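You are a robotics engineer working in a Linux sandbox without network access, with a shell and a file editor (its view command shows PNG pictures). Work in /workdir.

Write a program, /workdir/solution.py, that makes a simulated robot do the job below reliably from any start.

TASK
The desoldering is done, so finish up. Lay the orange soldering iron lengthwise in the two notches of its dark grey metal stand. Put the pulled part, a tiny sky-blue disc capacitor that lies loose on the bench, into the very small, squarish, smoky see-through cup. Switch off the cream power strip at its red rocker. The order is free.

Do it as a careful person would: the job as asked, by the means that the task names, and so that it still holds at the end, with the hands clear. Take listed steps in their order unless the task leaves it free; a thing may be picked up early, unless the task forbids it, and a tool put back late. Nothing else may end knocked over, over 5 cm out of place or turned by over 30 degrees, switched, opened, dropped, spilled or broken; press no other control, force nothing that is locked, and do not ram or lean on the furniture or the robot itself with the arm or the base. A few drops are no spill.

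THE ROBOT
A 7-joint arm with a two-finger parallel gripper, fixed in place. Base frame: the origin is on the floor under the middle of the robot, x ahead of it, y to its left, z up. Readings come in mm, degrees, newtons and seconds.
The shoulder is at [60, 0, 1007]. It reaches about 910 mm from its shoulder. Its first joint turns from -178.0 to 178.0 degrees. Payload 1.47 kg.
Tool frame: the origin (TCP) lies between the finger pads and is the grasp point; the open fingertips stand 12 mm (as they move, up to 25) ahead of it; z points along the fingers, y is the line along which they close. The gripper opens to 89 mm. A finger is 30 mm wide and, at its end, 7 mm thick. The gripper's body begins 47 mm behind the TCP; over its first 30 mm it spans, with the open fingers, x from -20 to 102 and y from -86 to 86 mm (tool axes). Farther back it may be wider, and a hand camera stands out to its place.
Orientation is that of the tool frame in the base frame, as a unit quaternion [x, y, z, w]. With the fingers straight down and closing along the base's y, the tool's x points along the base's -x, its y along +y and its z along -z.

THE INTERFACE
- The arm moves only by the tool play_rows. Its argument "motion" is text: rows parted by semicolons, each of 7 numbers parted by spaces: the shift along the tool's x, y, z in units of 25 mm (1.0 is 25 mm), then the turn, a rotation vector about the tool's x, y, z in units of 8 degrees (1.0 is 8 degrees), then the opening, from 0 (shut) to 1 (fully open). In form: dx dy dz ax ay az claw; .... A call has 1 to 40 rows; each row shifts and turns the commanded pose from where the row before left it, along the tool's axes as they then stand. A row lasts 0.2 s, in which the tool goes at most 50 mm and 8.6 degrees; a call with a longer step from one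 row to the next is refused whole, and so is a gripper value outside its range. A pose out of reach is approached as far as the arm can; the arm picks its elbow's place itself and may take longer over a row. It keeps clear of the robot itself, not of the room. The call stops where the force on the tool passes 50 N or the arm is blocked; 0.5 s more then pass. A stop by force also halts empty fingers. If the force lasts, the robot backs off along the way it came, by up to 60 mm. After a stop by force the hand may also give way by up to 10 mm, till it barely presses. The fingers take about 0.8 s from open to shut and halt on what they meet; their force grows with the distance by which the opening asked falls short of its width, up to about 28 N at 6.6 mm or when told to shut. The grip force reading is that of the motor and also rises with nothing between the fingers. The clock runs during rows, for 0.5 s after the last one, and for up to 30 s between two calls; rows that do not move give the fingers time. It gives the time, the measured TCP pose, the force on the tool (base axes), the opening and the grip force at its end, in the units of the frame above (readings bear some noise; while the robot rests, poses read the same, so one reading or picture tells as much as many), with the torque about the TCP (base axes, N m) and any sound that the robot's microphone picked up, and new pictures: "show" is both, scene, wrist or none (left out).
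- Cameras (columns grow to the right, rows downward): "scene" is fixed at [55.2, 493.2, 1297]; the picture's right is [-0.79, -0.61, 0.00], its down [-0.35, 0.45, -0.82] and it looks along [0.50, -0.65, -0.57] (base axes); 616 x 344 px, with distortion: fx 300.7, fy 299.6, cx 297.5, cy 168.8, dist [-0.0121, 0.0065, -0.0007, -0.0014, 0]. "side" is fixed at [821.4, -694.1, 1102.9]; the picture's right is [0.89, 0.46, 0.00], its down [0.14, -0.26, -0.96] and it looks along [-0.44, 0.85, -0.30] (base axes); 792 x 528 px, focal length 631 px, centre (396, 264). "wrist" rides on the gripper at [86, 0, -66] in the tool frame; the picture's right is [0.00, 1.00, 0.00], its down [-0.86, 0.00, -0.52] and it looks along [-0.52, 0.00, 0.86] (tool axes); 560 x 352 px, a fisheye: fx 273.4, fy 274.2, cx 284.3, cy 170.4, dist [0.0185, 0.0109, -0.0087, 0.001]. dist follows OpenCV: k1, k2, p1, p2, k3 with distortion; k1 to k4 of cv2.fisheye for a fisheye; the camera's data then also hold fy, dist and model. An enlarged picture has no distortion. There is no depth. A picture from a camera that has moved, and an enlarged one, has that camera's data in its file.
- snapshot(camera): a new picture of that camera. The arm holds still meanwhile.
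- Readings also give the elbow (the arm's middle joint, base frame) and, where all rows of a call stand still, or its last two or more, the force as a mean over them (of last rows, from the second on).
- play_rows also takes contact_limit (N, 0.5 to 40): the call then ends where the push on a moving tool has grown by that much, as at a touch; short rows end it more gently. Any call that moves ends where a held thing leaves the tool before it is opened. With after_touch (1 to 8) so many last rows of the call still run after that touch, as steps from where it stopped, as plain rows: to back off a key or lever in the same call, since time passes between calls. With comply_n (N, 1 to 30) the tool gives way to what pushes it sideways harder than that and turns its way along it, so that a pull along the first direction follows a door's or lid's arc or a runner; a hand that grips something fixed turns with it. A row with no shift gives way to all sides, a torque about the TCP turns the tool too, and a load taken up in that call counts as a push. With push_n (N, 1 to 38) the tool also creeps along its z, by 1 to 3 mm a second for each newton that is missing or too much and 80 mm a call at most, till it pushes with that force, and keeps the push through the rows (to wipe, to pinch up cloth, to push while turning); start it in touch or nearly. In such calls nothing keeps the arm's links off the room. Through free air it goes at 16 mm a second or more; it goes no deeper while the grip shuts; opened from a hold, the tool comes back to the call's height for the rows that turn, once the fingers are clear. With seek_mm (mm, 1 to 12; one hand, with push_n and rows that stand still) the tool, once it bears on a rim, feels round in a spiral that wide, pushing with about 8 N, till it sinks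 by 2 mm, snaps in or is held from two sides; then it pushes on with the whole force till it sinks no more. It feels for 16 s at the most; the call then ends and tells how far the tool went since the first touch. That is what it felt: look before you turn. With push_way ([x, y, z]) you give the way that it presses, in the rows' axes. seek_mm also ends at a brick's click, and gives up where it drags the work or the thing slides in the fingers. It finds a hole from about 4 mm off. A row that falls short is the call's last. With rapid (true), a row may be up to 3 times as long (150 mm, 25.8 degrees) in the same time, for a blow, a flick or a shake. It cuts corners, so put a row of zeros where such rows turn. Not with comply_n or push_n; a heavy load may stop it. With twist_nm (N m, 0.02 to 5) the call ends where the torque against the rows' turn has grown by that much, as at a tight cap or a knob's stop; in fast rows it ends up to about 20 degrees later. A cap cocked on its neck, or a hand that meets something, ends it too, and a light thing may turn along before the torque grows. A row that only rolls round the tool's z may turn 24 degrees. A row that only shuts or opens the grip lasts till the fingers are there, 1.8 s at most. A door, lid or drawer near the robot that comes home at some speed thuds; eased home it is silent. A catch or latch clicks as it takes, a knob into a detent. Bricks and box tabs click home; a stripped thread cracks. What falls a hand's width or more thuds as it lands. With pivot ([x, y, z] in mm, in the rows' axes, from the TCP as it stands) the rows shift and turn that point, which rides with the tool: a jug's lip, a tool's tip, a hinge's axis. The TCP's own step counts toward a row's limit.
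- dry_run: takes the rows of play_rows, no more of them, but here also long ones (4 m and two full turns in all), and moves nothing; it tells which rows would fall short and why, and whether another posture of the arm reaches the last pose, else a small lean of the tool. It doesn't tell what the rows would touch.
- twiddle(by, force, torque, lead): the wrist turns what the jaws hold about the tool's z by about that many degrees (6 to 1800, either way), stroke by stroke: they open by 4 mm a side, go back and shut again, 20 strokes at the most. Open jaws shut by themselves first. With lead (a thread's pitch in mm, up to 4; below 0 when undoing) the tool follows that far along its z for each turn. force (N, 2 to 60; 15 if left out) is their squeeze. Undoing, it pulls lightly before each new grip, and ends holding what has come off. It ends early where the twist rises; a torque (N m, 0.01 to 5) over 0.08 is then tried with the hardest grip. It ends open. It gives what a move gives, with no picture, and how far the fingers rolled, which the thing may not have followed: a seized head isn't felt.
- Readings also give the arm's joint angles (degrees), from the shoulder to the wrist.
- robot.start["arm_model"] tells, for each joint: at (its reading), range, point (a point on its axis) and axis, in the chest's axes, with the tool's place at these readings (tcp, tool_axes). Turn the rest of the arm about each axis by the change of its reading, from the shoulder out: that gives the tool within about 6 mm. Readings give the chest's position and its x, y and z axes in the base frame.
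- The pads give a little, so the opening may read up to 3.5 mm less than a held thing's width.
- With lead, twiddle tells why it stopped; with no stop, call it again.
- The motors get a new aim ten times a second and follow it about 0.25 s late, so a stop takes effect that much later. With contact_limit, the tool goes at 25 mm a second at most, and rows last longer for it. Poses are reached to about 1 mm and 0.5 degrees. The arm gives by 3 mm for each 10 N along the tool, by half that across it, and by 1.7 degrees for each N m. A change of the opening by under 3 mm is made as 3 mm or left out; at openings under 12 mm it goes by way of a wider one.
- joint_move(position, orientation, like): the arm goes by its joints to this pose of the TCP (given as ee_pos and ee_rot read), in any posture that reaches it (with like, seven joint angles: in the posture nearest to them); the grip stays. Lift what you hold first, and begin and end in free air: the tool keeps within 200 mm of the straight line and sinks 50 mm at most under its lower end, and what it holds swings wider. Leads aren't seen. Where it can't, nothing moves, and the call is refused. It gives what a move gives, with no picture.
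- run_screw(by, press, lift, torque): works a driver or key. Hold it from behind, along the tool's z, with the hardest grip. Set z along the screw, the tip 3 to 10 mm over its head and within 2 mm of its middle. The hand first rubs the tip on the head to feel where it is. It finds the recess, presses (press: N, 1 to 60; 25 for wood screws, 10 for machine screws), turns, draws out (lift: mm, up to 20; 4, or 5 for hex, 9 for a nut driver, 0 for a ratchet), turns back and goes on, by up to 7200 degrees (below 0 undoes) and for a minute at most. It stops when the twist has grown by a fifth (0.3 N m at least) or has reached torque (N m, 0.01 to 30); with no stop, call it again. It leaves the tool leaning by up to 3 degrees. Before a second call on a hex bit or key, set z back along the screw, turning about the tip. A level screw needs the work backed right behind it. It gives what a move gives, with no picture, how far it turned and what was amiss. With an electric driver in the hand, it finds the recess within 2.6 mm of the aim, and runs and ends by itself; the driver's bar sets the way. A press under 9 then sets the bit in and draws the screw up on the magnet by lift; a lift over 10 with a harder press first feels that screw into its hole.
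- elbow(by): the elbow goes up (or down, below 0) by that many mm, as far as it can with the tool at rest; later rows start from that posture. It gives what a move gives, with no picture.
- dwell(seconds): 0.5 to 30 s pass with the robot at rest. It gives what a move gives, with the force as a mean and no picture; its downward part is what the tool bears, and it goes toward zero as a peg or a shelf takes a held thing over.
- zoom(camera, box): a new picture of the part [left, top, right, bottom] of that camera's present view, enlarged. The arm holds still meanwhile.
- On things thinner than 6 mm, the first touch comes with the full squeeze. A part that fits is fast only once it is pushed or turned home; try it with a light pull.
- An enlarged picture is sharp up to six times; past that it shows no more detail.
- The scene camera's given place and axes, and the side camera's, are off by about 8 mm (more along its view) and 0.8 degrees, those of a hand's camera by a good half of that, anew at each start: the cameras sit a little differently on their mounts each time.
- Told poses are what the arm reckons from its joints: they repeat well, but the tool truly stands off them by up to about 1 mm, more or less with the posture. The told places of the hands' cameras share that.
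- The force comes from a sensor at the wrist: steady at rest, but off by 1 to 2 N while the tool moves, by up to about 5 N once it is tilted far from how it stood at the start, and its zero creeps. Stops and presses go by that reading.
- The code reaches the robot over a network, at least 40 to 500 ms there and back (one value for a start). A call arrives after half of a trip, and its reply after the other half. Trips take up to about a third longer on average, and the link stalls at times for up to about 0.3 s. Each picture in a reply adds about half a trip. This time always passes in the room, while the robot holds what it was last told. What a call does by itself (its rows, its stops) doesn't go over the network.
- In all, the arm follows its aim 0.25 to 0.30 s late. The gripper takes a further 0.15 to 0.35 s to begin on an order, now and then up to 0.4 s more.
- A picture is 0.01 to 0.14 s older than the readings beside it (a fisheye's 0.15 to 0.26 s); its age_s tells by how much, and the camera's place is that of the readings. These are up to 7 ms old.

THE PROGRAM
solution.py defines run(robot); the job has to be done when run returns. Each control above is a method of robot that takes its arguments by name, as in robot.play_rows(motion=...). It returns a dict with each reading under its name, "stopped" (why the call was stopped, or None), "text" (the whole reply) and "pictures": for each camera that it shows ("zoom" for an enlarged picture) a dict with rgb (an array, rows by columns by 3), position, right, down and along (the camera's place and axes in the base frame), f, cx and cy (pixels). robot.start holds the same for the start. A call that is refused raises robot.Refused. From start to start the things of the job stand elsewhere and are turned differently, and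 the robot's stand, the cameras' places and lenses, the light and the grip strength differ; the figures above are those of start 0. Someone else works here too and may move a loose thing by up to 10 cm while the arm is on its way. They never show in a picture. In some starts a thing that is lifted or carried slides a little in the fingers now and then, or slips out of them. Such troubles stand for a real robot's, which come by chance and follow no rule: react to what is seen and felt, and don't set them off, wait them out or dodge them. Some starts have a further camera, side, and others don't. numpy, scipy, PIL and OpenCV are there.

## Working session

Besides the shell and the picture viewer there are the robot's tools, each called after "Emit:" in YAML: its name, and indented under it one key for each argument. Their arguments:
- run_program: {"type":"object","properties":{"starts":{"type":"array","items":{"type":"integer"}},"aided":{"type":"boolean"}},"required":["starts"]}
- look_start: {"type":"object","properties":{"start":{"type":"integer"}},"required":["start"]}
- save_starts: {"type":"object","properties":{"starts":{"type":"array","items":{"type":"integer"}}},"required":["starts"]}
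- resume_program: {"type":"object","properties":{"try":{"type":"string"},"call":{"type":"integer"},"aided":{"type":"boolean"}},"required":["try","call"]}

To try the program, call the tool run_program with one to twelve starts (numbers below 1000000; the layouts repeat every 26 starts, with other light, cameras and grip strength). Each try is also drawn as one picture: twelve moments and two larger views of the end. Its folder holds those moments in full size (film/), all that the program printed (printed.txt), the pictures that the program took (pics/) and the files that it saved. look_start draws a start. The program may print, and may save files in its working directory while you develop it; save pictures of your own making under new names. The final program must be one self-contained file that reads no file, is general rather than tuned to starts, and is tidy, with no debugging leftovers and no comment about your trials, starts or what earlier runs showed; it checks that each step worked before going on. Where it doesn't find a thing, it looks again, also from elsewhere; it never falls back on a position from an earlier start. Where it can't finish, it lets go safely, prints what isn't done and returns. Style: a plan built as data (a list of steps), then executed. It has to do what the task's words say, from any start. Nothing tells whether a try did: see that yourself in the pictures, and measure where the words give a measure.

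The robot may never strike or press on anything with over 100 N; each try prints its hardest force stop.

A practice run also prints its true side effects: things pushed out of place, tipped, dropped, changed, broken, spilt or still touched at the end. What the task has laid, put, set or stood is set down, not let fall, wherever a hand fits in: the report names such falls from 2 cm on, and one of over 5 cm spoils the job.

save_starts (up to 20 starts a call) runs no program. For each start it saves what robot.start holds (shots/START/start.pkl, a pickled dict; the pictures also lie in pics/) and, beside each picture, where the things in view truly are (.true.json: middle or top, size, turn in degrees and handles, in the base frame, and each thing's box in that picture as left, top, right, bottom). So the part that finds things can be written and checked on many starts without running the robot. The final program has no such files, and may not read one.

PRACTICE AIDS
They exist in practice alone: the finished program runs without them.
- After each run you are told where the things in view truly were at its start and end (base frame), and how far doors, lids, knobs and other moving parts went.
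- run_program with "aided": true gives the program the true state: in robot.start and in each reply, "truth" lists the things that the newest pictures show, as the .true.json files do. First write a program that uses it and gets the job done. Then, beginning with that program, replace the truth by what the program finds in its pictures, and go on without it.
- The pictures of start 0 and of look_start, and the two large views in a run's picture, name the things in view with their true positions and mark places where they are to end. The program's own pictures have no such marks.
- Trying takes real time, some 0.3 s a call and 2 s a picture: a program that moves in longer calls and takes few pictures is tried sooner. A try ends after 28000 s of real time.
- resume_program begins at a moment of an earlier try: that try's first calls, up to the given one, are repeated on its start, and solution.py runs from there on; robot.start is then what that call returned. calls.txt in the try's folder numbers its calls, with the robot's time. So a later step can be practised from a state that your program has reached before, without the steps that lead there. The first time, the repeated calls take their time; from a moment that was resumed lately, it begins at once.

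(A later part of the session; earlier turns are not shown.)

```bash
cd /workdir; python3 -c "
import pickle,json,numpy as np
for i in range(40):
    s=pickle.load(open(f'shots/{i}/start.pkl','rb'))
    print(i,list(s['pictures'].keys()),s['ee_pos'],s['ee_rot'],s['chest position'],s['arm_model']['point'][0], s['pictures']['scene']['position'],s['pictures']['scene']['rgb'].shape,s['pictures']['wrist']['rgb'].shape,s['pictures']['wrist']['f'])
    t=json.load(open(f'shots/{i}/pics/000_scene.true.json'))
    for th in t['things']:
        if 'dish' in th['name'] or 'fuse' in th['name']: continue
        print('    ',{k:v for k,v in th.items() if k not in('box','moves','shut_open')})
" | cut -c1-220 | head -170
```

```text
0 ['scene', 'wrist', 'side'] [251.5, -260.3, 1056.5] [0.0, 1.0, 0.0, -0.001] [0.1, -0.1, 1007.1] [60.0, 0.0, 0.0] [  55.2  493.2 1297. ] (344, 616, 3) (352, 560, 3) 273.4
     {'name': 'orange soldering iron', 'centre': [625.0, 304.0, 736.0], 'size': [287.0, 39.0, 37.0], 'yaw': -96.0, 'tilt': 3, 'foot_top_z': [712.0, 761.0]}
     {'name': 'iron rest', 'top': [398.0, 84.0, 752.0], 'size': [52.0, 300.0], 'yaw': 6.0}
     {'name': 'sky blue disc capacitor', 'centre': [647.0, -67.0, 722.0], 'size': [16.0, 9.0, 4.0], 'yaw': -96.0, 'tilt': 0, 'foot_top_z': [720.0, 724.0]}
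     {'name': 'small clear cup', 'centre': [485.0, -269.0, 730.0], 'size': [32.0, 32.0, 20.0], 'yaw': -52.0, 'tilt': 0, 'foot_top_z': [720.0, 740.0]}
     {'name': 'red strip switch', 'centre': [772.0, 90.0, 751.0], 'handles': [[773.0, 90.0, 755.0]], 'axis': [0.1, 0.99, 0.0], 'pivot': [772.0, 90.0, 749.0], 'now': 12.0}
1 ['scene', 'wrist', 'side'] [423.2, -97.9, 1048.0] [0.0, 1.0, 0.001, 0.0] [0.0, -0.0, 1007.1] [60.0, 0.0, 0.0] [  56.2  496.3 1455.4] (344, 616, 3) (352, 560, 3) 273.4
     {'name': 'orange soldering iron', 'centre': [533.0, 351.0, 736.0], 'size': [287.0, 39.0, 37.0], 'yaw': -91.0, 'tilt': 3, 'foot_top_z': [712.0, 761.0]}
     {'name': 'iron rest', 'top': [400.0, 426.0, 752.0], 'size': [52.0, 300.0], 'yaw': 17.0}
     {'name': 'sky blue disc capacitor', 'centre': [587.0, -16.0, 722.0], 'size': [16.0, 9.0, 4.0], 'yaw': -91.0, 'tilt': 0, 'foot_top_z': [720.0, 724.0]}
     {'name': 'small clear cup', 'centre': [435.0, 48.0, 730.0], 'size': [32.0, 32.0, 20.0], 'yaw': 106.0, 'tilt': 0, 'foot_top_z': [720.0, 740.0]}
     {'name': 'red strip switch', 'centre': [698.0, 151.0, 751.0], 'handles': [[699.0, 151.0, 755.0]], 'axis': [0.02, 1.0, 0.0], 'pivot': [697.0, 151.0, 749.0], 'now': 12.0}
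     {'name': 'small flux brush', 'centre': [571.0, -150.0, 724.0], 'size': [141.0, 8.0, 8.0], 'yaw': -89.0, 'tilt': 23, 'foot_top_z': [718.0, 729.0]}
     {'name': 'flux tin lid', 'centre': [625.0, -151.0, 739.0], 'size': [66.0, 64.0, 8.0], 'yaw': -91.0, 'tilt': 0, 'foot_top_z': [735.0, 743.0]}
     {'name': 'tin of flux paste', 'centre': [625.0, -151.0, 730.0], 'size': [60.0, 60.0, 20.0], 'yaw': -91.0, 'tilt': 0, 'foot_top_z': [720.0, 740.0]}
     {'name': 'blue solder sucker', 'centre': [587.0, -304.0, 730.0], 'size': [147.0, 20.0, 20.0], 'yaw': -91.0, 'tilt': 0, 'foot_top_z': [719.0, 740.0]}
     {'name': 'block battery', 'centre': [663.0, -261.0, 744.0], 'size': [26.0, 18.0, 48.0], 'yaw': -81.0, 'tilt': 0, 'foot_top_z': [720.0, 768.0]}
2 ['scene', 'wrist', 'side'] [414.9, 255.8, 1084.0] [0.0, 1.0, 0.0, 0.0] [0.0, 0.0, 1007.0] [60.0, 0.0, 0.0] [  57.4  499.7 1295.6] (344, 616, 3) (352, 560, 3) 273.4
     {'name': 'orange soldering iron', 'centre': [314.0, 417.0, 736.0], 'size': [287.0, 39.0, 37.0], 'yaw': 54.0, 'tilt': 3, 'foot_top_z': [712.0, 761.0]}
     {'name': 'iron rest', 'top': [307.0, 656.0, 752.0], 'size': [52.0, 300.0], 'yaw': -3.0}
     {'name': 'sky blue disc capacitor', 'centre': [524.0, 125.0, 722.0], 'size': [16.0, 9.0, 4.0], 'yaw': -88.0, 'tilt': 0, 'foot_top_z': [720.0, 724.0]}
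     {'name': 'small clear cup', 'centre': [401.0, 86.0, 730.0], 'size': [32.0, 32.0, 20.0], 'yaw': 44.0, 'tilt': 0, 'foot_top_z': [720.0, 740.0]}
     {'name': 'red strip switch', 'centre': [628.0, 297.0, 751.0], 'handles': [[628.0, 297.0, 755.0]], 'axis': [-0.03, 1.0, 0.0], 'pivot': [627.0, 297.0, 749.0], 'now': 12.0}
     {'name': 'black remote control', 'centre': [526.0, 346.0, 729.0], 'size': [46.0, 175.0, 17.0], 'yaw': -6.0, 'tilt': 0, 'foot_top_z': [720.0, 737.0]}
     {'name': 'black iron plug', 'centre': [632.0, 339.0, 743.0], 'size': [36.0, 40.0, 43.0], 'yaw': -88.0, 'tilt': 0, 'foot_top_z': [721.0, 764.0]}
     {'name': 'soldering iron cord', 'centre': [653.0, 365.0, 736.0], 'corners': [[845.0, 325.0, 723.0], [424.0, 556.0, 726.0], [397.0, 532.0, 730.0], [818.0, 247.0, 744.0]], 'top_z': 759.0}
     {'name': 'cut-off white plug', 'centre': [550.0, 467.0, 727.0], 'size': [59.0, 34.0, 15.0], 'yaw': -116.0, 'tilt': 0, 'foot_top_z': [720.0, 735.0]}
3 ['scene', 'wrist', 'side'] [372.0, -122.6, 1069.7] [0.0, 1.0, 0.0, -0.001] [-0.1, 0.1, 1006.8] [60.0, 0.0, 0.0] [ 227.5 -645.4 1297.4] (344, 616, 3) (352, 560, 3) 273.4
     {'name': 'orange soldering iron', 'centre': [488.0, 385.0, 736.0], 'size': [287.0, 39.0, 37.0], 'yaw': -84.0, 'tilt': 3, 'foot_top_z': [712.0, 761.0]}
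     {'name': 'iron rest', 'top': [337.0, 317.0, 752.0], 'size': [52.0, 300.0], 'yaw': 168.0}
     {'name': 'sky blue disc capacitor', 'centre': [588.0, 27.0, 722.0], 'size': [16.0, 9.0, 4.0], 'yaw': -83.0, 'tilt': 0, 'foot_top_z': [720.0, 724.0]}
     {'name': 'small clear cup', 'centre': [506.0, -46.0, 730.0], 'size': [32.0, 32.0, 20.0], 'yaw': 51.0, 'tilt': 0, 'foot_top_z': [720.0, 740.0]}
     {'name': 'red strip switch', 'centre': [677.0, 207.0, 751.0], 'handles': [[678.0, 207.0, 755.0]], 'axis': [-0.11, 0.99, 0.0], 'pivot': [676.0, 207.0, 749.0], 'now': 12.0}
     {'name': 'small flux brush', 'centre': [590.0, -108.0, 724.0], 'size': [141.0, 8.0, 8.0], 'yaw': -81.0, 'tilt': 23, 'foot_top_z': [718.0, 729.0]}
     {'name': 'flux tin lid', 'centre': [643.0, -101.0, 739.0], 'size': [66.0, 64.0, 8.0], 'yaw': -83.0, 'tilt': 0, 'foot_top_z': [735.0, 743.0]}
     {'name': 'tin of flux paste', 'centre': [643.0, -101.0, 730.0], 'size': [60.0, 60.0, 20.0], 'yaw': -83.0, 'tilt': 0, 'foot_top_z': [720.0, 740.0]}
     {'name': 'blue solder sucker', 'centre': [626.0, -258.0, 730.0], 'size': [147.0, 20.0, 20.0], 'yaw': -83.0, 'tilt': 0, 'foot_top_z': [719.0, 740.0]}
4 ['scene', 'wrist', 'side'] [470.2, -35.1, 1013.2] [0.0, 1.0, -0.002, 0.0] [0.0, -0.0, 1007.2] [60.0, 0.0, 0.0] [ 216.5 -643.1 1456. ] (344, 616, 3) (352, 560, 3) 273.4
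     {'name': 'orange soldering iron', 'centre': [466.0, 592.0, 738.0], 'size': [287.0, 39.0, 37.0], 'yaw': -172.0, 'tilt': 1, 'foot_top_z': [716.0, 759.0]}
     {'name': 'iron rest', 'top': [382.0, 383.0, 752.0], 'size': [52.0, 300.0], 'yaw': -25.0}
     {'name': 'sky blue disc capacitor', 'centre': [628.0, 136.0, 722.0], 'size': [16.0, 9.0, 4.0], 'yaw': -87.0, 'tilt': 0, 'foot_top_z': [720.0, 724.0]}
     {'name': 'small clear cup', 'centre': [415.0, -9.0, 730.0], 'size': [32.0, 32.0, 20.0], 'yaw': 108.0, 'tilt': 0, 'foot_top_z': [720.0, 740.0]}
     {'name': 'red strip switch', 'centre': [728.0, 310.0, 751.0], 'handles': [[729.0, 310.0, 755.0]], 'axis': [-0.05, 1.0, 0.0], 'pivot': [728.0, 310.0, 749.0], 'now': 12.0}
     {'name': 'small flux brush', 'centre': [621.0, 1.0, 724.0], 'size': [141.0, 8.0, 8.0], 'yaw': -85.0, 'tilt': 23, 'foot_top_z': [718.0, 729.0]}
     {'name': 'flux tin lid', 'centre': [674.0, 4.0, 739.0], 'size': [66.0, 64.0, 8.0], 'yaw': -87.0, 'tilt': 0, 'foot_top_z': [735.0, 743.0]}
     {'name': 'tin of flux paste', 'centre': [674.0, 4.0, 730.0], 'size': [60.0, 60.0, 20.0], 'yaw': -87.0, 'tilt': 0, 'foot_top_z': [720.0, 740.0]}
     {'name': 'blue solder sucker', 'centre': [647.0, -151.0, 730.0], 'size': [147.0, 20.0, 20.0], 'yaw': -87.0, 'tilt': 0, 'foot_top_z': [719.0, 740.0]}
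     {'name': 'block battery', 'centre': [719.0, -104.0, 744.0], 'size': [26.0, 18.0, 48.0], 'yaw': -77.0, 'tilt': 0, 'foot_top_z': [720.0, 768.0]}
     {'name': 'solder sucker plunger', 'centre': [652.0, -260.0, 730.0], 'handles': [[652.0, -269.0, 730.0]], 'axis': [-0.05, 1.0, 0.0], 'now': -0.0}
     {'name': 'reel of solder wire', 'centre': [803.0, -48.0, 737.0], 'size': [78.0, 63.0, 35.0], 'yaw': -87.0, 'tilt': 0, 'foot_top_z': [720.0, 755.0]}
5 ['scene', 'wrist', 'side'] [450.9, 10.5, 1009.6] [0.0, 1.0, -0.002, 0.0] [0.0, 0.0, 1007.0] [60.0, 0.0, 0.0] [ 223.9  643.6 1295.7] (344, 616, 3) (352, 560, 3) 273.4
     {'name': 'orange soldering iron', 'centre': [585.0, 323.0, 736.0], 'size': [287.0, 39.0, 37.0], 'yaw': -88.0, 'tilt': 3, 'foot_top_z': [712.0, 761.0]}
     {'name': 'iron rest', 'top': [474.0, 397.0, 752.0], 'size': [52.0, 300.0], 'yaw': 152.0}
     {'name': 'sky blue disc capacitor', 'centre': [651.0, -54.0, 722.0], 'size': [16.0, 9.0, 4.0], 'yaw': -93.0, 'tilt': 0, 'foot_top_z': [720.0, 724.0]}
     {'name': 'small clear cup', 'centre': [450.0, -212.0, 730.0], 'size': [32.0, 32.0, 20.0], 'yaw': -110.0, 'tilt': 0, 'foot_top_z': [720.0, 740.0]}
     {'name': 'red strip switch', 'centre': [768.0, 109.0, 751.0], 'handles': [[769.0, 109.0, 755.0]], 'axis': [0.05, 1.0, 0.0], 'pivot': [768.0, 109.0, 749.0], 'now': 12.0}
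     {'name': 'black remote control', 'centre': [671.0, 167.0, 729.0], 'size': [46.0, 175.0, 17.0], 'yaw': -11.0, 'tilt': 0, 'foot_top_z': [720.0, 737.0]}
     {'name': 'small flux brush', 'centre': [631.0, -187.0, 724.0], 'size': [141.0, 8.0, 8.0], 'yaw': -91.0, 'tilt': 23, 'foot_top_z': [718.0, 729.0]}
     {'name': 'flux tin lid', 'centre': [684.0, -189.0, 739.0], 'size': [66.0, 64.0, 8.0], 'yaw': -93.0, 'tilt': 0, 'foot_top_z': [735.0, 743.0]}
     {'name': 'tin of flux paste', 'centre': [684.0, -189.0, 730.0], 'size': [60.0, 60.0, 20.0], 'yaw': -93.0, 'tilt': 0, 'foot_top_z': [720.0, 740.0]}
     {'name': 'black iron plug', 'centre': [776.0, 151.0, 743.0], 'size': [36.0, 40.0, 43.0], 'yaw': -93.0, 'tilt': 0, 'foot_top_z': [721.0, 764.0]}
6 ['scene', 'wrist', 'side'] [461.4, -232.6, 1032.3] [0.0, 1.0, 0.0, 0.0] [0.1, 0.1, 1007.1] [60.0, 0.0, 0.0] [ 217.5  494.  1454.7] (344, 616, 3) (352, 560, 3) 273.4
     {'name': 'orange soldering iron', 'centre': [418.0, 375.0, 737.0], 'size': [287.0, 39.0, 37.0], 'yaw': -177.0, 'tilt': 4, 'foot_top_z': [711.0, 763.0]}
     {'name': 'iron rest', 'top': [452.0, 152.0, 752.0], 'size': [52.0, 300.0], 'yaw': 13.0}
     {'name': 'sky blue disc capacitor', 'centre': [639.0, -57.0, 722.0], 'size': [16.0, 9.0, 4.0], 'yaw': -87.0, 'tilt': 0, 'foot_top_z': [720.0, 724.0]}
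     {'name': 'small clear cup', 'centre': [471.0, -16.0, 730.0], 'size': [32.0, 32.0, 20.0], 'yaw': -28.0, 'tilt': 0, 'foot_top_z': [720.0, 740.0]}
     {'name': 'red strip switch', 'centre': [738.0, 118.0, 751.0], 'handles': [[738.0, 118.0, 755.0]], 'axis': [-0.06, 1.0, 0.0], 'pivot': [737.0, 118.0, 749.0], 'now': 12.0}
     {'name': 'small flux brush', 'centre': [633.0, -192.0, 724.0], 'size': [141.0, 8.0, 8.0], 'yaw': -85.0, 'tilt': 23, 'foot_top_z': [718.0, 729.0]}
     {'name': 'flux tin lid', 'centre': [687.0, -188.0, 739.0], 'size': [66.0, 64.0, 8.0], 'yaw': -87.0, 'tilt': 0, 'foot_top_z': [735.0, 743.0]}
     {'name': 'tin of flux paste', 'centre': [687.0, -188.0, 730.0], 'size': [60.0, 60.0, 20.0], 'yaw': -87.0, 'tilt': 0, 'foot_top_z': [720.0, 740.0]}
     {'name': 'blue solder sucker', 'centre': [661.0, -343.0, 730.0], 'size': [147.0, 20.0, 20.0], 'yaw': -87.0, 'tilt': 0, 'foot_top_z': [719.0, 740.0]}
     {'name': 'block battery', 'centre': [733.0, -296.0, 744.0], 'size': [26.0, 18.0, 48.0], 'yaw': -77.0, 'tilt': 0, 'foot_top_z': [720.0, 768.0]}
     {'name': 'solder sucker plunger', 'centre': [667.0, -453.0, 730.0], 'handles': [[667.0, -462.0, 730.0]], 'axis': [-0.06, 1.0, 0.0], 'now': -0.0}
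7 ['scene', 'wrist', 'side'] [438.8, -149.0, 1064.3] [-0.001, 1.0, 0.002, 0.001] [-0.0, 0.0, 1007.1] [60.0, 0.0, 0.0] [ 224.1  495.3 1454.6] (344, 616, 3) (352, 560, 3) 273.4
     {'name': 'orange soldering iron', 'centre': [498.0, 486.0, 738.0], 'size': [287.0, 39.0, 37.0], 'yaw': -172.0, 'tilt': 0, 'foot_top_z': [719.0, 757.0]}
     {'name': 'iron rest', 'top': [382.0, 218.0, 752.0], 'size': [52.0, 300.0], 'yaw': 169.0}
     {'name': 'sky blue disc capacitor', 'centre': [630.0, 35.0, 722.0], 'size': [16.0, 9.0, 4.0], 'yaw': -85.0, 'tilt': 0, 'foot_top_z': [720.0, 724.0]}
     {'name': 'small clear cup', 'centre': [571.0, 23.0, 730.0], 'size': [32.0, 32.0, 20.0], 'yaw': -16.0, 'tilt': 0, 'foot_top_z': [720.0, 740.0]}
     {'name': 'red strip switch', 'centre': [723.0, 212.0, 751.0], 'handles': [[724.0, 213.0, 755.0]], 'axis': [-0.08, 1.0, 0.0], 'pivot': [723.0, 212.0, 749.0], 'now': 12.0}
     {'name': 'small flux brush', 'centre': [627.0, -100.0, 724.0], 'size': [141.0, 8.0, 8.0], 'yaw': -83.0, 'tilt': 23, 'foot_top_z': [718.0, 729.0]}
     {'name': 'flux tin lid', 'centre': [681.0, -95.0, 739.0], 'size': [66.0, 64.0, 8.0], 'yaw': -85.0, 'tilt': 0, 'foot_top_z': [735.0, 743.0]}
     {'name': 'blue solder sucker', 'centre': [659.0, -251.0, 730.0], 'size': [147.0, 20.0, 20.0], 'yaw': -85.0, 'tilt': 0, 'foot_top_z': [719.0, 740.0]}
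     {'name': 'tin of flux paste', 'centre': [681.0, -95.0, 730.0], 'size': [60.0, 60.0, 20.0], 'yaw': -85.0, 'tilt': 0, 'foot_top_z': [720.0, 740.0]}
     {'name': 'block battery', 'centre': [730.0, -201.0, 744.0], 'size': [26.0, 18.0, 48.0], 'yaw': -75.0, 'tilt': 0, 'foot_top_z': [720.0, 768.0]}
8 ['scene', 'wrist', 'side'] [390.0, -36.8, 1056.0] [0.0, 1.0, 0.0, 0.0] [0.1, -0.0, 1006.9] [60.0, 0.0, 0.0] [  57.8  496.2 1457.1] (344, 616, 3) (352, 560, 3) 273.4
     {'name': 'orange soldering iron', 'centre': [564.0, 348.0, 736.0], 'size': [287.0, 39.0, 37.0], 'yaw': 88.0, 'tilt': 3, 'foot_top_z': [712.0, 761.0]}
     {'name': 'iron rest', 'top': [465.0, 298.0, 752.0], 'size': [52.0, 300.0], 'yaw': -12.0}
     {'name': 'sky blue disc capacitor', 'centre': [641.0, 15.0, 722.0], 'size': [16.0, 9.0, 4.0], 'yaw': -93.0, 'tilt': 0, 'foot_top_z': [720.0, 724.0]}
     {'name': 'small clear cup', 'centre': [514.0, 65.0, 730.0], 'size': [32.0, 32.0, 20.0], 'yaw': -125.0, 'tilt': 0, 'foot_top_z': [720.0, 740.0]}
     {'name': 'red strip switch', 'centre': [758.0, 177.0, 751.0], 'handles': [[759.0, 177.0, 755.0]], 'axis': [0.06, 1.0, 0.0], 'pivot': [758.0, 177.0, 749.0], 'now': 12.0}
     {'name': 'small flux brush', 'centre': [619.0, -119.0, 724.0], 'size': [141.0, 8.0, 8.0], 'yaw': -91.0, 'tilt': 23, 'foot_top_z': [718.0, 729.0]}
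     {'name': 'flux tin lid', 'centre': [673.0, -121.0, 739.0], 'size': [66.0, 64.0, 8.0], 'yaw': -93.0, 'tilt': 0, 'foot_top_z': [735.0, 743.0]}
     {'name': 'tin of flux paste', 'centre': [673.0, -121.0, 730.0], 'size': [60.0, 60.0, 20.0], 'yaw': -93.0, 'tilt': 0, 'foot_top_z': [720.0, 740.0]}
9 ['scene', 'wrist', 'side'] [394.4, -5.8, 1110.0] [-0.001, 1.0, 0.001, 0.0] [-0.1, -0.2, 1007.0] [60.0, 0.0, 0.0] [  54.7  494.6 1455.4] (344, 616, 3) (352, 560, 3) 273.4
     {'name': 'orange soldering iron', 'centre': [430.0, 539.0, 736.0], 'size': [287.0, 39.0, 37.0], 'yaw': 5.0, 'tilt': 3, 'foot_top_z': [712.0, 761.0]}
     {'name': 'iron rest', 'top': [344.0, 215.0, 752.0], 'size': [52.0, 300.0], 'yaw': -12.0}
     {'name': 'sky blue disc capacitor', 'centre': [548.0, 59.0, 722.0], 'size': [16.0, 9.0, 4.0], 'yaw': -91.0, 'tilt': 0, 'foot_top_z': [720.0, 724.0]}
     {'name': 'small clear cup', 'centre': [567.0, 123.0, 730.0], 'size': [32.0, 32.0, 20.0], 'yaw': -82.0, 'tilt': 0, 'foot_top_z': [720.0, 740.0]}
     {'name': 'red strip switch', 'centre': [659.0, 227.0, 751.0], 'handles': [[659.0, 227.0, 755.0]], 'axis': [0.01, 1.0, 0.0], 'pivot': [658.0, 227.0, 749.0], 'now': 12.0}
     {'name': 'small flux brush', 'centre': [533.0, -75.0, 724.0], 'size': [141.0, 8.0, 8.0], 'yaw': -89.0, 'tilt': 23, 'foot_top_z': [718.0, 729.0]}
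     {'name': 'flux tin lid', 'centre': [587.0, -75.0, 739.0], 'size': [66.0, 64.0, 8.0], 'yaw': -91.0, 'tilt': 0, 'foot_top_z': [735.0, 743.0]}
     {'name': 'tin of flux paste', 'centre': [587.0, -75.0, 730.0], 'size': [60.0, 60.0, 20.0], 'yaw': -91.0, 'tilt': 0, 'foot_top_z': [720.0, 740.0]}
10 ['scene', 'wrist', 'side'] [412.8, 316.4, 1025.1] [0.0, 1.0, 0.0, 0.0] [0.0, 0.1, 1007.0] [60.0, 0.0, 0.0] [  55.4  493.6 1294.9] (344, 616, 3) (352, 560, 3) 273.4
     {'name': 'orange soldering iron', 'centre': [322.0, 392.0, 738.0], 'size': [287.0, 39.0, 37.0], 'yaw': -168.0, 'tilt': 4, 'foot_top_z': [715.0, 762.0]}
     {'name': 'iron rest', 'top': [337.0, 242.0, 752.0], 'size': [52.0, 300.0], 'yaw': 155.0}
     {'name': 'sky blue disc capacitor', 'centre': [518.0, 4.0, 722.0], 'size': [16.0, 9.0, 4.0], 'yaw': -87.0, 'tilt': 0, 'foot_top_z': [720.0, 724.0]}
     {'name': 'small clear cup', 'centre': [353.0, -100.0, 730.0], 'size': [32.0, 32.0, 20.0], 'yaw': -128.0, 'tilt': 0, 'foot_top_z': [720.0, 740.0]}
     {'name': 'red strip switch', 'centre': [618.0, 177.0, 751.0], 'handles': [[619.0, 177.0, 755.0]], 'axis': [-0.04, 1.0, 0.0], 'pivot': [618.0, 177.0, 749.0], 'now': 12.0}
     {'name': 'soldering iron cord', 'centre': [474.0, 258.0, 730.0], 'corners': [[713.0, 242.0, 726.0], [179.0, 400.0, 717.0], [154.0, 359.0, 720.0], [654.0, 118.0, 723.0]], 'top_z': 757.0}
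     {'name': 'soldering iron rest', 'centre': [332.0, 231.0, 753.0], 'size': [70.0, 200.0, 67.0], 'yaw': 155.0, 'tilt': 0, 'foot_top_z': [720.0, 787.0]}
     {'name': 'cut-off white plug', 'centre': [539.0, 346.0, 727.0], 'size': [59.0, 34.0, 15.0], 'yaw': -115.0, 'tilt': 0, 'foot_top_z': [720.0, 735.0]}
     {'name': 'black remote control', 'centre': [516.0, 225.0, 729.0], 'size': [46.0, 175.0, 17.0], 'yaw': -5.0, 'tilt': 0, 'foot_top_z': [720.0, 737.0]}
     {'name': 'black iron plug', 'centre': [622.0, 220.0, 743.0], 'size': [36.0, 40.0, 43.0], 'yaw': -87.0, 'tilt': 0, 'foot_top_z': [721.0, 764.0]}
     {'name': 'slate capacitor', 'centre': [629.0, 508.0, 744.0], 'size': [20.0, 7.0, 7.0], 'yaw': 135.0, 'tilt': 0, 'foot_top_z': [740.0, 748.0]}
     {'name': 'cream wire offcut', 'centre': [529.0, 586.0, 733.0], 'corners': [[547.0, 540.0, 721.0], [532.0, 622.0, 721.0], [519.0, 611.0, 740.0], [547.0, 540.0, 721.0]], 'top_z': 740.0}
     {'name': 'red handle housing', 'centre': [489.0, 596.0, 730.0], 'size': [122.0, 74.0, 19.0], 'yaw': -86.0, 'tilt': 0, 'foot_top_z': [720.0, 739.0]}
     {'name': 'red speaker wire', 'centre': [708.0, 306.0, 723.0], 'corners': [[725.0, 297.0, 723.0], [694.0, 331.0, 722.0], [694.0, 331.0, 722.0], [718.0, 289.0, 723.0]], 'top_z': 723.0}
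     {'name': 'long brown button board', 'centre': [709.0, 298.0, 726.0], 'size': [28.0, 134.0, 13.0], 'yaw': -84.0, 'tilt': 0, 'foot_top_z': [720.0, 733.0]}
     {'name': 'tiny blue sensor board', 'centre': [557.0, 576.0, 724.0], 'size': [11.0, 22.0, 8.0], 'yaw': -37.0, 'tilt': 0, 'foot_top_z': [720.0, 728.0]}
11 ['scene', 'wrist', 'side'] [227.6, 423.0, 1022.7] [0.001, 1.0, 0.0, 0.0] [0.1, -0.2, 1007.0] [60.0, 0.0, 0.0] [ 400.3  644.8 1294. ] (344, 616, 3) (352, 560, 3) 273.4
     {'name': 'orange soldering iron', 'centre': [338.0, 672.0, 736.0], 'size': [287.0, 39.0, 37.0], 'yaw': -84.0, 'tilt': 3, 'foot_top_z': [712.0, 761.0]}
     {'name': 'iron rest', 'top': [263.0, 377.0, 752.0], 'size': [52.0, 300.0], 'yaw': -17.0}
     {'name': 'sky blue disc capacitor', 'centre': [522.0, 163.0, 722.0], 'size': [16.0, 9.0, 4.0], 'yaw': -83.0, 'tilt': 0, 'foot_top_z': [720.0, 724.0]}
     {'name': 'small clear cup', 'centre': [480.0, -6.0, 730.0], 'size': [32.0, 32.0, 20.0], 'yaw': -121.0, 'tilt': 0, 'foot_top_z': [720.0, 740.0]}
     {'name': 'red strip switch', 'centre': [610.0, 343.0, 751.0], 'handles': [[611.0, 344.0, 755.0]], 'axis': [-0.12, 0.99, 0.0], 'pivot': [609.0, 343.0, 749.0], 'now': 12.0}
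     {'name': 'soldering iron rest', 'centre': [266.0, 388.0, 753.0], 'size': [70.0, 200.0, 67.0], 'yaw': -17.0, 'tilt': 0, 'foot_top_z': [720.0, 787.0]}
     {'name': 'black remote control', 'centre': [504.0, 384.0, 729.0], 'size': [46.0, 175.0, 17.0], 'yaw': -1.0, 'tilt': 0, 'foot_top_z': [720.0, 737.0]}
     {'name': 'cut-off white plug', 'centre': [518.0, 506.0, 727.0], 'size': [59.0, 34.0, 15.0], 'yaw': -111.0, 'tilt': 0, 'foot_top_z': [720.0, 735.0]}
12 ['scene', 'wrist', 'side'] [450.1, -65.7, 1095.5] [0.0, 1.0, 0.0, 0.0] [-0.1, 0.0, 1006.9] [60.0, 0.0, 0.0] [ 224.6  496.5 1454.1] (344, 616, 3) (352, 560, 3) 273.4
     {'name': 'orange soldering iron', 'centre': [370.0, 183.0, 736.0], 'size': [287.0, 39.0, 37.0], 'yaw': 139.0, 'tilt': 3, 'foot_top_z': [712.0, 761.0]}
     {'name': 'iron rest', 'top': [412.0, 429.0, 752.0], 'size': [52.0, 300.0], 'yaw': 30.0}
     {'name': 'sky blue disc capacitor', 'centre': [551.0, -51.0, 722.0], 'size': [16.0, 9.0, 4.0], 'yaw': -96.0, 'tilt': 0, 'foot_top_z': [720.0, 724.0]}
     {'name': 'small clear cup', 'centre': [337.0, -185.0, 730.0], 'size': [32.0, 32.0, 20.0], 'yaw': 0.0, 'tilt': 0, 'foot_top_z': [720.0, 740.0]}
     {'name': 'red strip switch', 'centre': [676.0, 106.0, 751.0], 'handles': [[676.0, 106.0, 755.0]], 'axis': [0.1, 1.0, 0.0], 'pivot': [675.0, 106.0, 749.0], 'now': 12.0}
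     {'name': 'flux tin lid', 'centre': [578.0, -188.0, 739.0], 'size': [66.0, 64.0, 8.0], 'yaw': -96.0, 'tilt': 0, 'foot_top_z': [735.0, 743.0]}
     {'name': 'small flux brush', 'centre': [524.0, -183.0, 724.0], 'size': [141.0, 8.0, 8.0], 'yaw': -94.0, 'tilt': 23, 'foot_top_z': [718.0, 729.0]}
     {'name': 'tin of flux paste', 'centre': [578.0, -188.0, 730.0], 'size': [60.0, 60.0, 20.0], 'yaw': -96.0, 'tilt': 0, 'foot_top_z': [720.0, 740.0]}
     {'name': 'soldering iron cord', 'centre': [565.0, 156.0, 729.0], 'corners': [[784.0, 156.0, 725.0], [263.0, 323.0, 720.0], [248.0, 295.0, 728.0], [703.0, -9.0, 723.0]], 'top_z': 757.0}
13 ['scene', 'wrist', 'side'] [411.1, 212.1, 1051.9] [0.0, 1.0, 0.0, 0.0] [-0.2, -0.1, 1007.0] [60.0, 0.0, 0.0] [  58.8  648.8 1297.5] (344, 616, 3) (352, 560, 3) 273.4
     {'name': 'orange soldering iron', 'centre': [605.0, 368.0, 736.0], 'size': [287.0, 39.0, 37.0], 'yaw': -94.0, 'tilt': 3, 'foot_top_z': [712.0, 761.0]}
     {'name': 'iron rest', 'top': [427.0, 381.0, 752.0], 'size': [52.0, 300.0], 'yaw': -87.0}
     {'name': 'sky blue disc capacitor', 'centre': [641.0, -2.0, 722.0], 'size': [16.0, 9.0, 4.0], 'yaw': -94.0, 'tilt': 0, 'foot_top_z': [720.0, 724.0]}
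     {'name': 'small clear cup', 'centre': [527.0, -3.0, 730.0], 'size': [32.0, 32.0, 20.0], 'yaw': 166.0, 'tilt': 0, 'foot_top_z': [720.0, 740.0]}
     {'name': 'red strip switch', 'centre': [760.0, 159.0, 751.0], 'handles': [[761.0, 159.0, 755.0]], 'axis': [0.06, 1.0, 0.0], 'pivot': [760.0, 159.0, 749.0], 'now': 12.0}
     {'name': 'soldering iron rest', 'centre': [439.0, 382.0, 753.0], 'size': [70.0, 200.0, 67.0], 'yaw': -87.0, 'tilt': 0, 'foot_top_z': [720.0, 787.0]}
     {'name': 'black remote control', 'centre': [663.0, 218.0, 729.0], 'size': [46.0, 175.0, 17.0], 'yaw': -12.0, 'tilt': 0, 'foot_top_z': [720.0, 737.0]}
14 ['scene', 'wrist', 'side'] [523.0, -64.8, 1038.9] [0.0, 1.0, 0.0, 0.0] [0.0, -0.0, 1007.1] [60.0, 0.0, 0.0] [ 219.4  643.9 1454.5] (344, 616, 3) (352, 560, 3) 273.4
     {'name': 'orange soldering iron', 'centre': [561.0, 364.0, 736.0], 'size': [287.0, 39.0, 37.0], 'yaw': -90.0, 'tilt': 3, 'foot_top_z': [712.0, 761.0]}
     {'name': 'iron rest', 'top': [378.0, 257.0, 752.0], 'size': [52.0, 300.0], 'yaw': -28.0}
     {'name': 'sky blue disc capacitor', 'centre': [621.0, -3.0, 722.0], 'size': [16.0, 9.0, 4.0], 'yaw': -90.0, 'tilt': 0, 'foot_top_z': [720.0, 724.0]}
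     {'name': 'small clear cup', 'centre': [374.0, 50.0, 730.0], 'size': [32.0, 32.0, 20.0], 'yaw': 70.0, 'tilt': 0, 'foot_top_z': [720.0, 740.0]}
     {'name': 'red strip switch', 'centre': [729.0, 166.0, 751.0], 'handles': [[730.0, 166.0, 755.0]], 'axis': [0.0, 1.0, 0.0], 'pivot': [729.0, 166.0, 749.0], 'now': 12.0}
     {'name': 'small flux brush', 'centre': [608.0, -137.0, 724.0], 'size': [141.0, 8.0, 8.0], 'yaw': -88.0, 'tilt': 23, 'foot_top_z': [718.0, 729.0]}
     {'name': 'flux tin lid', 'centre': [661.0, -137.0, 739.0], 'size': [66.0, 64.0, 8.0], 'yaw': -90.0, 'tilt': 0, 'foot_top_z': [735.0, 743.0]}
     {'name': 'tin of flux paste', 'centre': [661.0, -137.0, 730.0], 'size': [60.0, 60.0, 20.0], 'yaw': -90.0, 'tilt': 0, 'foot_top_z': [720.0, 740.0]}
     {'name': 'block battery', 'centre': [702.0, -247.0, 744.0], 'size': [26.0, 18.0, 48.0], 'yaw': -80.0, 'tilt': 0, 'foot_top_z': [720.0, 768.0]}
     {'name': 'blue solder sucker', 'centre': [627.0, -290.0, 730.0], 'size': [147.0, 20.0, 20.0], 'yaw': -90.0, 'tilt': 0, 'foot_top_z': [719.0, 740.0]}
     {'name': 'reel of solder wire', 'centre': [787.0, -195.0, 737.0], 'size': [78.0, 63.0, 35.0], 'yaw': -90.0, 'tilt': 0, 'foot_top_z': [720.0, 755.0]}
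     {'name': 'black remote control', 'centre': [629.0, 218.0, 729.0], 'size': [46.0, 175.0, 17.0], 'yaw': -8.0, 'tilt': 0, 'foot_top_z': [720.0, 737.0]}
     {'name': 'black iron plug', 'centre': [735.0, 208.0, 743.0], 'size': [36.0, 40.0, 43.0], 'yaw': -90.0, 'tilt': 0, 'foot_top_z': [721.0, 764.0]}
15 ['scene', 'wrist', 'side'] [378.5, 112.0, 1112.4] [0.0, 1.0, 0.0, 0.0] [-0.1, -0.0, 1007.0] [60.0, 0.0, 0.0] [ 224.9  497.9 1454. ] (344, 616, 3) (352, 560, 3) 273.4
     {'name': 'orange soldering iron', 'centre': [568.0, 504.0, 736.0], 'size': [287.0, 39.0, 37.0], 'yaw': -89.0, 'tilt': 3, 'foot_top_z': [712.0, 761.0]}
     {'name': 'iron rest', 'top': [439.0, 474.0, 752.0], 'size': [52.0, 300.0], 'yaw': 68.0}
     {'name': 'sky blue disc capacitor', 'centre': [634.0, 138.0, 722.0], 'size': [16.0, 9.0, 4.0], 'yaw': -89.0, 'tilt': 0, 'foot_top_z': [720.0, 724.0]}
     {'name': 'small clear cup', 'centre': [437.0, 82.0, 730.0], 'size': [32.0, 32.0, 20.0], 'yaw': 141.0, 'tilt': 0, 'foot_top_z': [720.0, 740.0]}
     {'name': 'red strip switch', 'centre': [740.0, 308.0, 751.0], 'handles': [[740.0, 308.0, 755.0]], 'axis': [-0.02, 1.0, 0.0], 'pivot': [739.0, 308.0, 749.0], 'now': 12.0}
16 ['scene', 'wrist', 'side'] [181.9, 484.7, 1104.0] [0.0, 1.0, 0.0, 0.0] [-0.1, -0.1, 1006.9] [60.0, 0.0, 0.0] [ 394.7 -493.1 1297.1] (344, 616, 3) (352, 560, 3) 273.4
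     {'name': 'orange soldering iron', 'centre': [403.0, 432.0, 736.0], 'size': [287.0, 39.0, 37.0], 'yaw': 109.0, 'tilt': 3, 'foot_top_z': [712.0, 761.0]}
     {'name': 'iron rest', 'top': [261.0, 512.0, 752.0], 'size': [52.0, 300.0], 'yaw': -172.0}
     {'name': 'sky blue disc capacitor', 'centre': [524.0, 91.0, 722.0], 'size': [16.0, 9.0, 4.0], 'yaw': -89.0, 'tilt': 0, 'foot_top_z': [720.0, 724.0]}Traceback (most recent call last):
  File "<string>", line 9, in <module>
    print('    ',{k:v for k,v in th.items() if k not in('box','moves','shut_open')})
    ~~~~~^^^^^^^^^^^^^^^^^^^^^^^^^^^^^^^^^^^^^^^^^^^^^^^^^^^^^^^^^^^^^^^^^^^^^^^^^^^
BrokenPipeError: [Errno 32] Broken pipe
```

```bash
cd /workdir; mkdir -p dev; python3 -c "
import pickle,json,numpy as np,cv2
for i in range(40):
    s=pickle.load(open(f'shots/{i}/start.pkl','rb'))
    t={th['name']:th for th in json.load(open(f'shots/{i}/pics/000_scene.true.json'))['things']}
    ir=t['orange soldering iron'];r=t['iron rest'];c=t['sky blue disc capacitor'];u=t['small clear cup'];w=t['red strip switch']
    f=lambda v:[int(x) for x in v]
    print(i,len(s['pictures']),'iron',f(ir['centre']),ir['yaw'],ir['tilt'],'rest',f(r['top']),r['yaw'],'cap',f(c['centre']),c['yaw'],'cup',f(u['centre'][:2]),u['yaw'],'sw',f(w['centre']),w['axis'][0],w['now'])
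ims=[cv2.imread(f'shots/{i}/pics/000_scene.png') for i in range(26)]
for k in range(3):
    sub=ims[k*9:(k+1)*9]
    while len(sub)<9: sub.append(np.zeros_like(ims[0]))
    cv2.imwrite(f'dev/scene{k}.png',np.vstack([np.hstack(sub[j*3:j*3+3]) for j in range(3)]))
"
```

```text
0 3 iron [625, 304, 736] -96.0 3 rest [398, 84, 752] 6.0 cap [647, -67, 722] -96.0 cup [485, -269] -52.0 sw [772, 90, 751] 0.1 12.0
1 3 iron [533, 351, 736] -91.0 3 rest [400, 426, 752] 17.0 cap [587, -16, 722] -91.0 cup [435, 48] 106.0 sw [698, 151, 751] 0.02 12.0
2 3 iron [314, 417, 736] 54.0 3 rest [307, 656, 752] -3.0 cap [524, 125, 722] -88.0 cup [401, 86] 44.0 sw [628, 297, 751] -0.03 12.0
3 3 iron [488, 385, 736] -84.0 3 rest [337, 317, 752] 168.0 cap [588, 27, 722] -83.0 cup [506, -46] 51.0 sw [677, 207, 751] -0.11 12.0
4 3 iron [466, 592, 738] -172.0 1 rest [382, 383, 752] -25.0 cap [628, 136, 722] -87.0 cup [415, -9] 108.0 sw [728, 310, 751] -0.05 12.0
5 3 iron [585, 323, 736] -88.0 3 rest [474, 397, 752] 152.0 cap [651, -54, 722] -93.0 cup [450, -212] -110.0 sw [768, 109, 751] 0.05 12.0
6 3 iron [418, 375, 737] -177.0 4 rest [452, 152, 752] 13.0 cap [639, -57, 722] -87.0 cup [471, -16] -28.0 sw [738, 118, 751] -0.06 12.0
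7 3 iron [498, 486, 738] -172.0 0 rest [382, 218, 752] 169.0 cap [630, 35, 722] -85.0 cup [571, 23] -16.0 sw [723, 212, 751] -0.08 12.0
8 3 iron [564, 348, 736] 88.0 3 rest [465, 298, 752] -12.0 cap [641, 15, 722] -93.0 cup [514, 65] -125.0 sw [758, 177, 751] 0.06 12.0
9 3 iron [430, 539, 736] 5.0 3 rest [344, 215, 752] -12.0 cap [548, 59, 722] -91.0 cup [567, 123] -82.0 sw [659, 227, 751] 0.01 12.0
10 3 iron [322, 392, 738] -168.0 4 rest [337, 242, 752] 155.0 cap [518, 4, 722] -87.0 cup [353, -100] -128.0 sw [618, 177, 751] -0.04 12.0
11 3 iron [338, 672, 736] -84.0 3 rest [263, 377, 752] -17.0 cap [522, 163, 722] -83.0 cup [480, -6] -121.0 sw [610, 343, 751] -0.12 12.0
12 3 iron [370, 183, 736] 139.0 3 rest [412, 429, 752] 30.0 cap [551, -51, 722] -96.0 cup [337, -185] 0.0 sw [676, 106, 751] 0.1 12.0
13 3 iron [605, 368, 736] -94.0 3 rest [427, 381, 752] -87.0 cap [641, -2, 722] -94.0 cup [527, -3] 166.0 sw [760, 159, 751] 0.06 12.0
14 3 iron [561, 364, 736] -90.0 3 rest [378, 257, 752] -28.0 cap [621, -3, 722] -90.0 cup [374, 50] 70.0 sw [729, 166, 751] 0.0 12.0
15 3 iron [568, 504, 736] -89.0 3 rest [439, 474, 752] 68.0 cap [634, 138, 722] -89.0 cup [437, 82] 141.0 sw [740, 308, 751] -0.02 12.0
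16 3 iron [403, 432, 736] 109.0 3 rest [261, 512, 752] -172.0 cap [524, 91, 722] -89.0 cup [256, -49] -39.0 sw [628, 262, 751] -0.02 12.0
17 3 iron [585, 303, 736] 79.0 3 rest [470, 257, 752] 170.0 cap [668, -4, 722] -92.0 cup [583, -68] -88.0 sw [783, 160, 751] 0.04 12.0
18 3 iron [580, 289, 736] 85.0 3 rest [446, 415, 752] -39.0 cap [642, -9, 722] -96.0 cup [505, -89] -71.0 sw [768, 147, 751] 0.11 12.0
19 3 iron [454, 194, 736] -111.0 3 rest [373, 443, 752] 118.0 cap [557, -44, 722] -91.0 cup [315, -163] -13.0 sw [669, 122, 751] 0.02 12.0
20 3 iron [582, 469, 736] -87.0 3 rest [407, 542, 752] -20.0 cap [663, 107, 722] -87.0 cup [514, -80] 17.0 sw [761, 281, 751] -0.06 12.0
21 3 iron [32, 598, 738] -130.0 9 rest [144, 399, 752] 30.0 cap [498, 405, 722] -40.0 cup [510, 207] -141.0 sw [440, 597, 751] -0.76 12.0
22 3 iron [481, 415, 738] -174.0 6 rest [504, 211, 752] -19.0 cap [665, 9, 722] -90.0 cup [405, 17] -69.0 sw [774, 178, 751] 0.0 12.0
23 3 iron [623, 289, 736] -96.0 3 rest [468, 249, 752] 45.0 cap [647, -82, 722] -96.0 cup [403, -49] -159.0 sw [771, 76, 751] 0.1 12.0
24 3 iron [501, 504, 737] 89.0 2 rest [353, 91, 752] 164.0 cap [543, -98, 722] -97.0 cup [315, -87] -81.0 sw [671, 57, 751] 0.12 12.0
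25 3 iron [518, 398, 736] -89.0 3 rest [432, 357, 752] 4.0 cap [658, -31, 722] -89.0 cup [725, -35] 152.0 sw [765, 139, 751] -0.01 12.0
26 3 iron [625, 304, 736] -96.0 3 rest [398, 84, 752] 6.0 cap [647, -67, 722] -96.0 cup [485, -269] -52.0 sw [772, 90, 751] 0.1 12.0
27 3 iron [533, 351, 736] -91.0 3 rest [400, 426, 752] 17.0 cap [587, -16, 722] -91.0 cup [435, 48] 106.0 sw [698, 151, 751] 0.02 12.0Traceback (most recent call last):
  File "<string>", line 6, in <module>
    ir=t['orange soldering iron'];r=t['iron rest'];c=t['sky blue disc capacitor'];u=t['small clear cup'];w=t['red strip switch']
                                                     ~^^^^^^^^^^^^^^^^^^^^^^^^^^^
KeyError: 'sky blue disc capacitor'
```

View /workdir/dev/scene0.png

```text
The path /workdir/dev/scene0.png does not exist. Please provide a valid path.
```

```bash
cd /workdir; python3 -c "
import pickle,json,numpy as np,cv2
ims=[cv2.imread(f'shots/{i}/pics/000_scene.png') for i in range(26)]
print(set(i.shape for i in ims))
for k in range(3):
    sub=ims[k*9:(k+1)*9]
    while len(sub)<9: sub.append(np.zeros_like(ims[0]))
    cv2.imwrite(f'dev/scene{k}.png',np.vstack([np.hstack(sub[j*3:j*3+3]) for j in range(3)]))
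for i in range(26,40):
    s=pickle.load(open(f'shots/{i}/start.pkl','rb'))
    print(i,list(s['pictures']),s['ee_pos'],s['pictures']['scene']['position'],s['pictures']['scene']['f'],s['pictures']['wrist']['f'],s['pictures']['scene']['rgb'].shape, s['pictures']['wrist']['rgb'].shape)
"
```

```text
{(344, 616, 3)}
26 ['scene', 'wrist', 'side'] [346.8, -306.8, 1109.5] [ 222.5  493.  1455.6] 235.7 273.4 (344, 616, 3) (352, 560, 3)
27 ['scene', 'wrist', 'side'] [373.3, 273.8, 1077.3] [ 215.6 -641.8 1458.3] 226.8 273.4 (344, 616, 3) (352, 560, 3)
28 ['scene', 'wrist', 'side'] [126.6, 459.9, 1022.6] [ 393.  -642.8 1300.1] 197.7 273.4 (344, 616, 3) (352, 560, 3)
29 ['scene', 'wrist', 'side'] [398.8, -234.6, 1039.4] [  56.7  496.1 1295.9] 276.9 273.4 (344, 616, 3) (352, 560, 3)
30 ['scene', 'wrist', 'side'] [275.6, 346.0, 1021.3] [ 397.8  497.1 1293.2] 263.8 273.4 (344, 616, 3) (352, 560, 3)
31 ['scene', 'wrist', 'side'] [453.8, 210.4, 1048.2] [  54.2  644.9 1454.8] 270.4 273.4 (344, 616, 3) (352, 560, 3)
32 ['scene', 'wrist', 'side'] [391.5, -8.8, 1099.2] [  59.1  649.8 1457.9] 191.7 273.4 (344, 616, 3) (352, 560, 3)
33 ['scene', 'wrist', 'side'] [473.7, 246.2, 1012.4] [  48.7  642.9 1295.4] 191.7 273.4 (344, 616, 3) (352, 560, 3)
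34 ['scene', 'wrist', 'side'] [462.3, 6.3, 1004.2] [ 406.3  498.6 1454.7] 211.4 273.4 (344, 616, 3) (352, 560, 3)
35 ['scene', 'wrist', 'side'] [441.9, 36.7, 1088.1] [ 398.1  496.6 1453.3] 236.2 273.4 (344, 616, 3) (352, 560, 3)
36 ['scene', 'wrist', 'side'] [194.4, 315.9, 1082.0] [ 400.5 -640.8 1298. ] 269.0 273.4 (344, 616, 3) (352, 560, 3)
37 ['scene', 'wrist', 'side'] [404.4, 309.5, 1056.0] [ 222.5 -640.3 1299.9] 295.3 273.4 (344, 616, 3) (352, 560, 3)
38 ['scene', 'wrist', 'side'] [350.1, 395.2, 1041.8] [ 219.7 -641.3 1297.1] 224.1 273.4 (344, 616, 3) (352, 560, 3)
39 ['scene', 'wrist', 'side'] [337.5, 400.2, 1051.7] [  50.6 -490.2 1299.3] 248.3 273.4 (344, 616, 3) (352, 560, 3)
```

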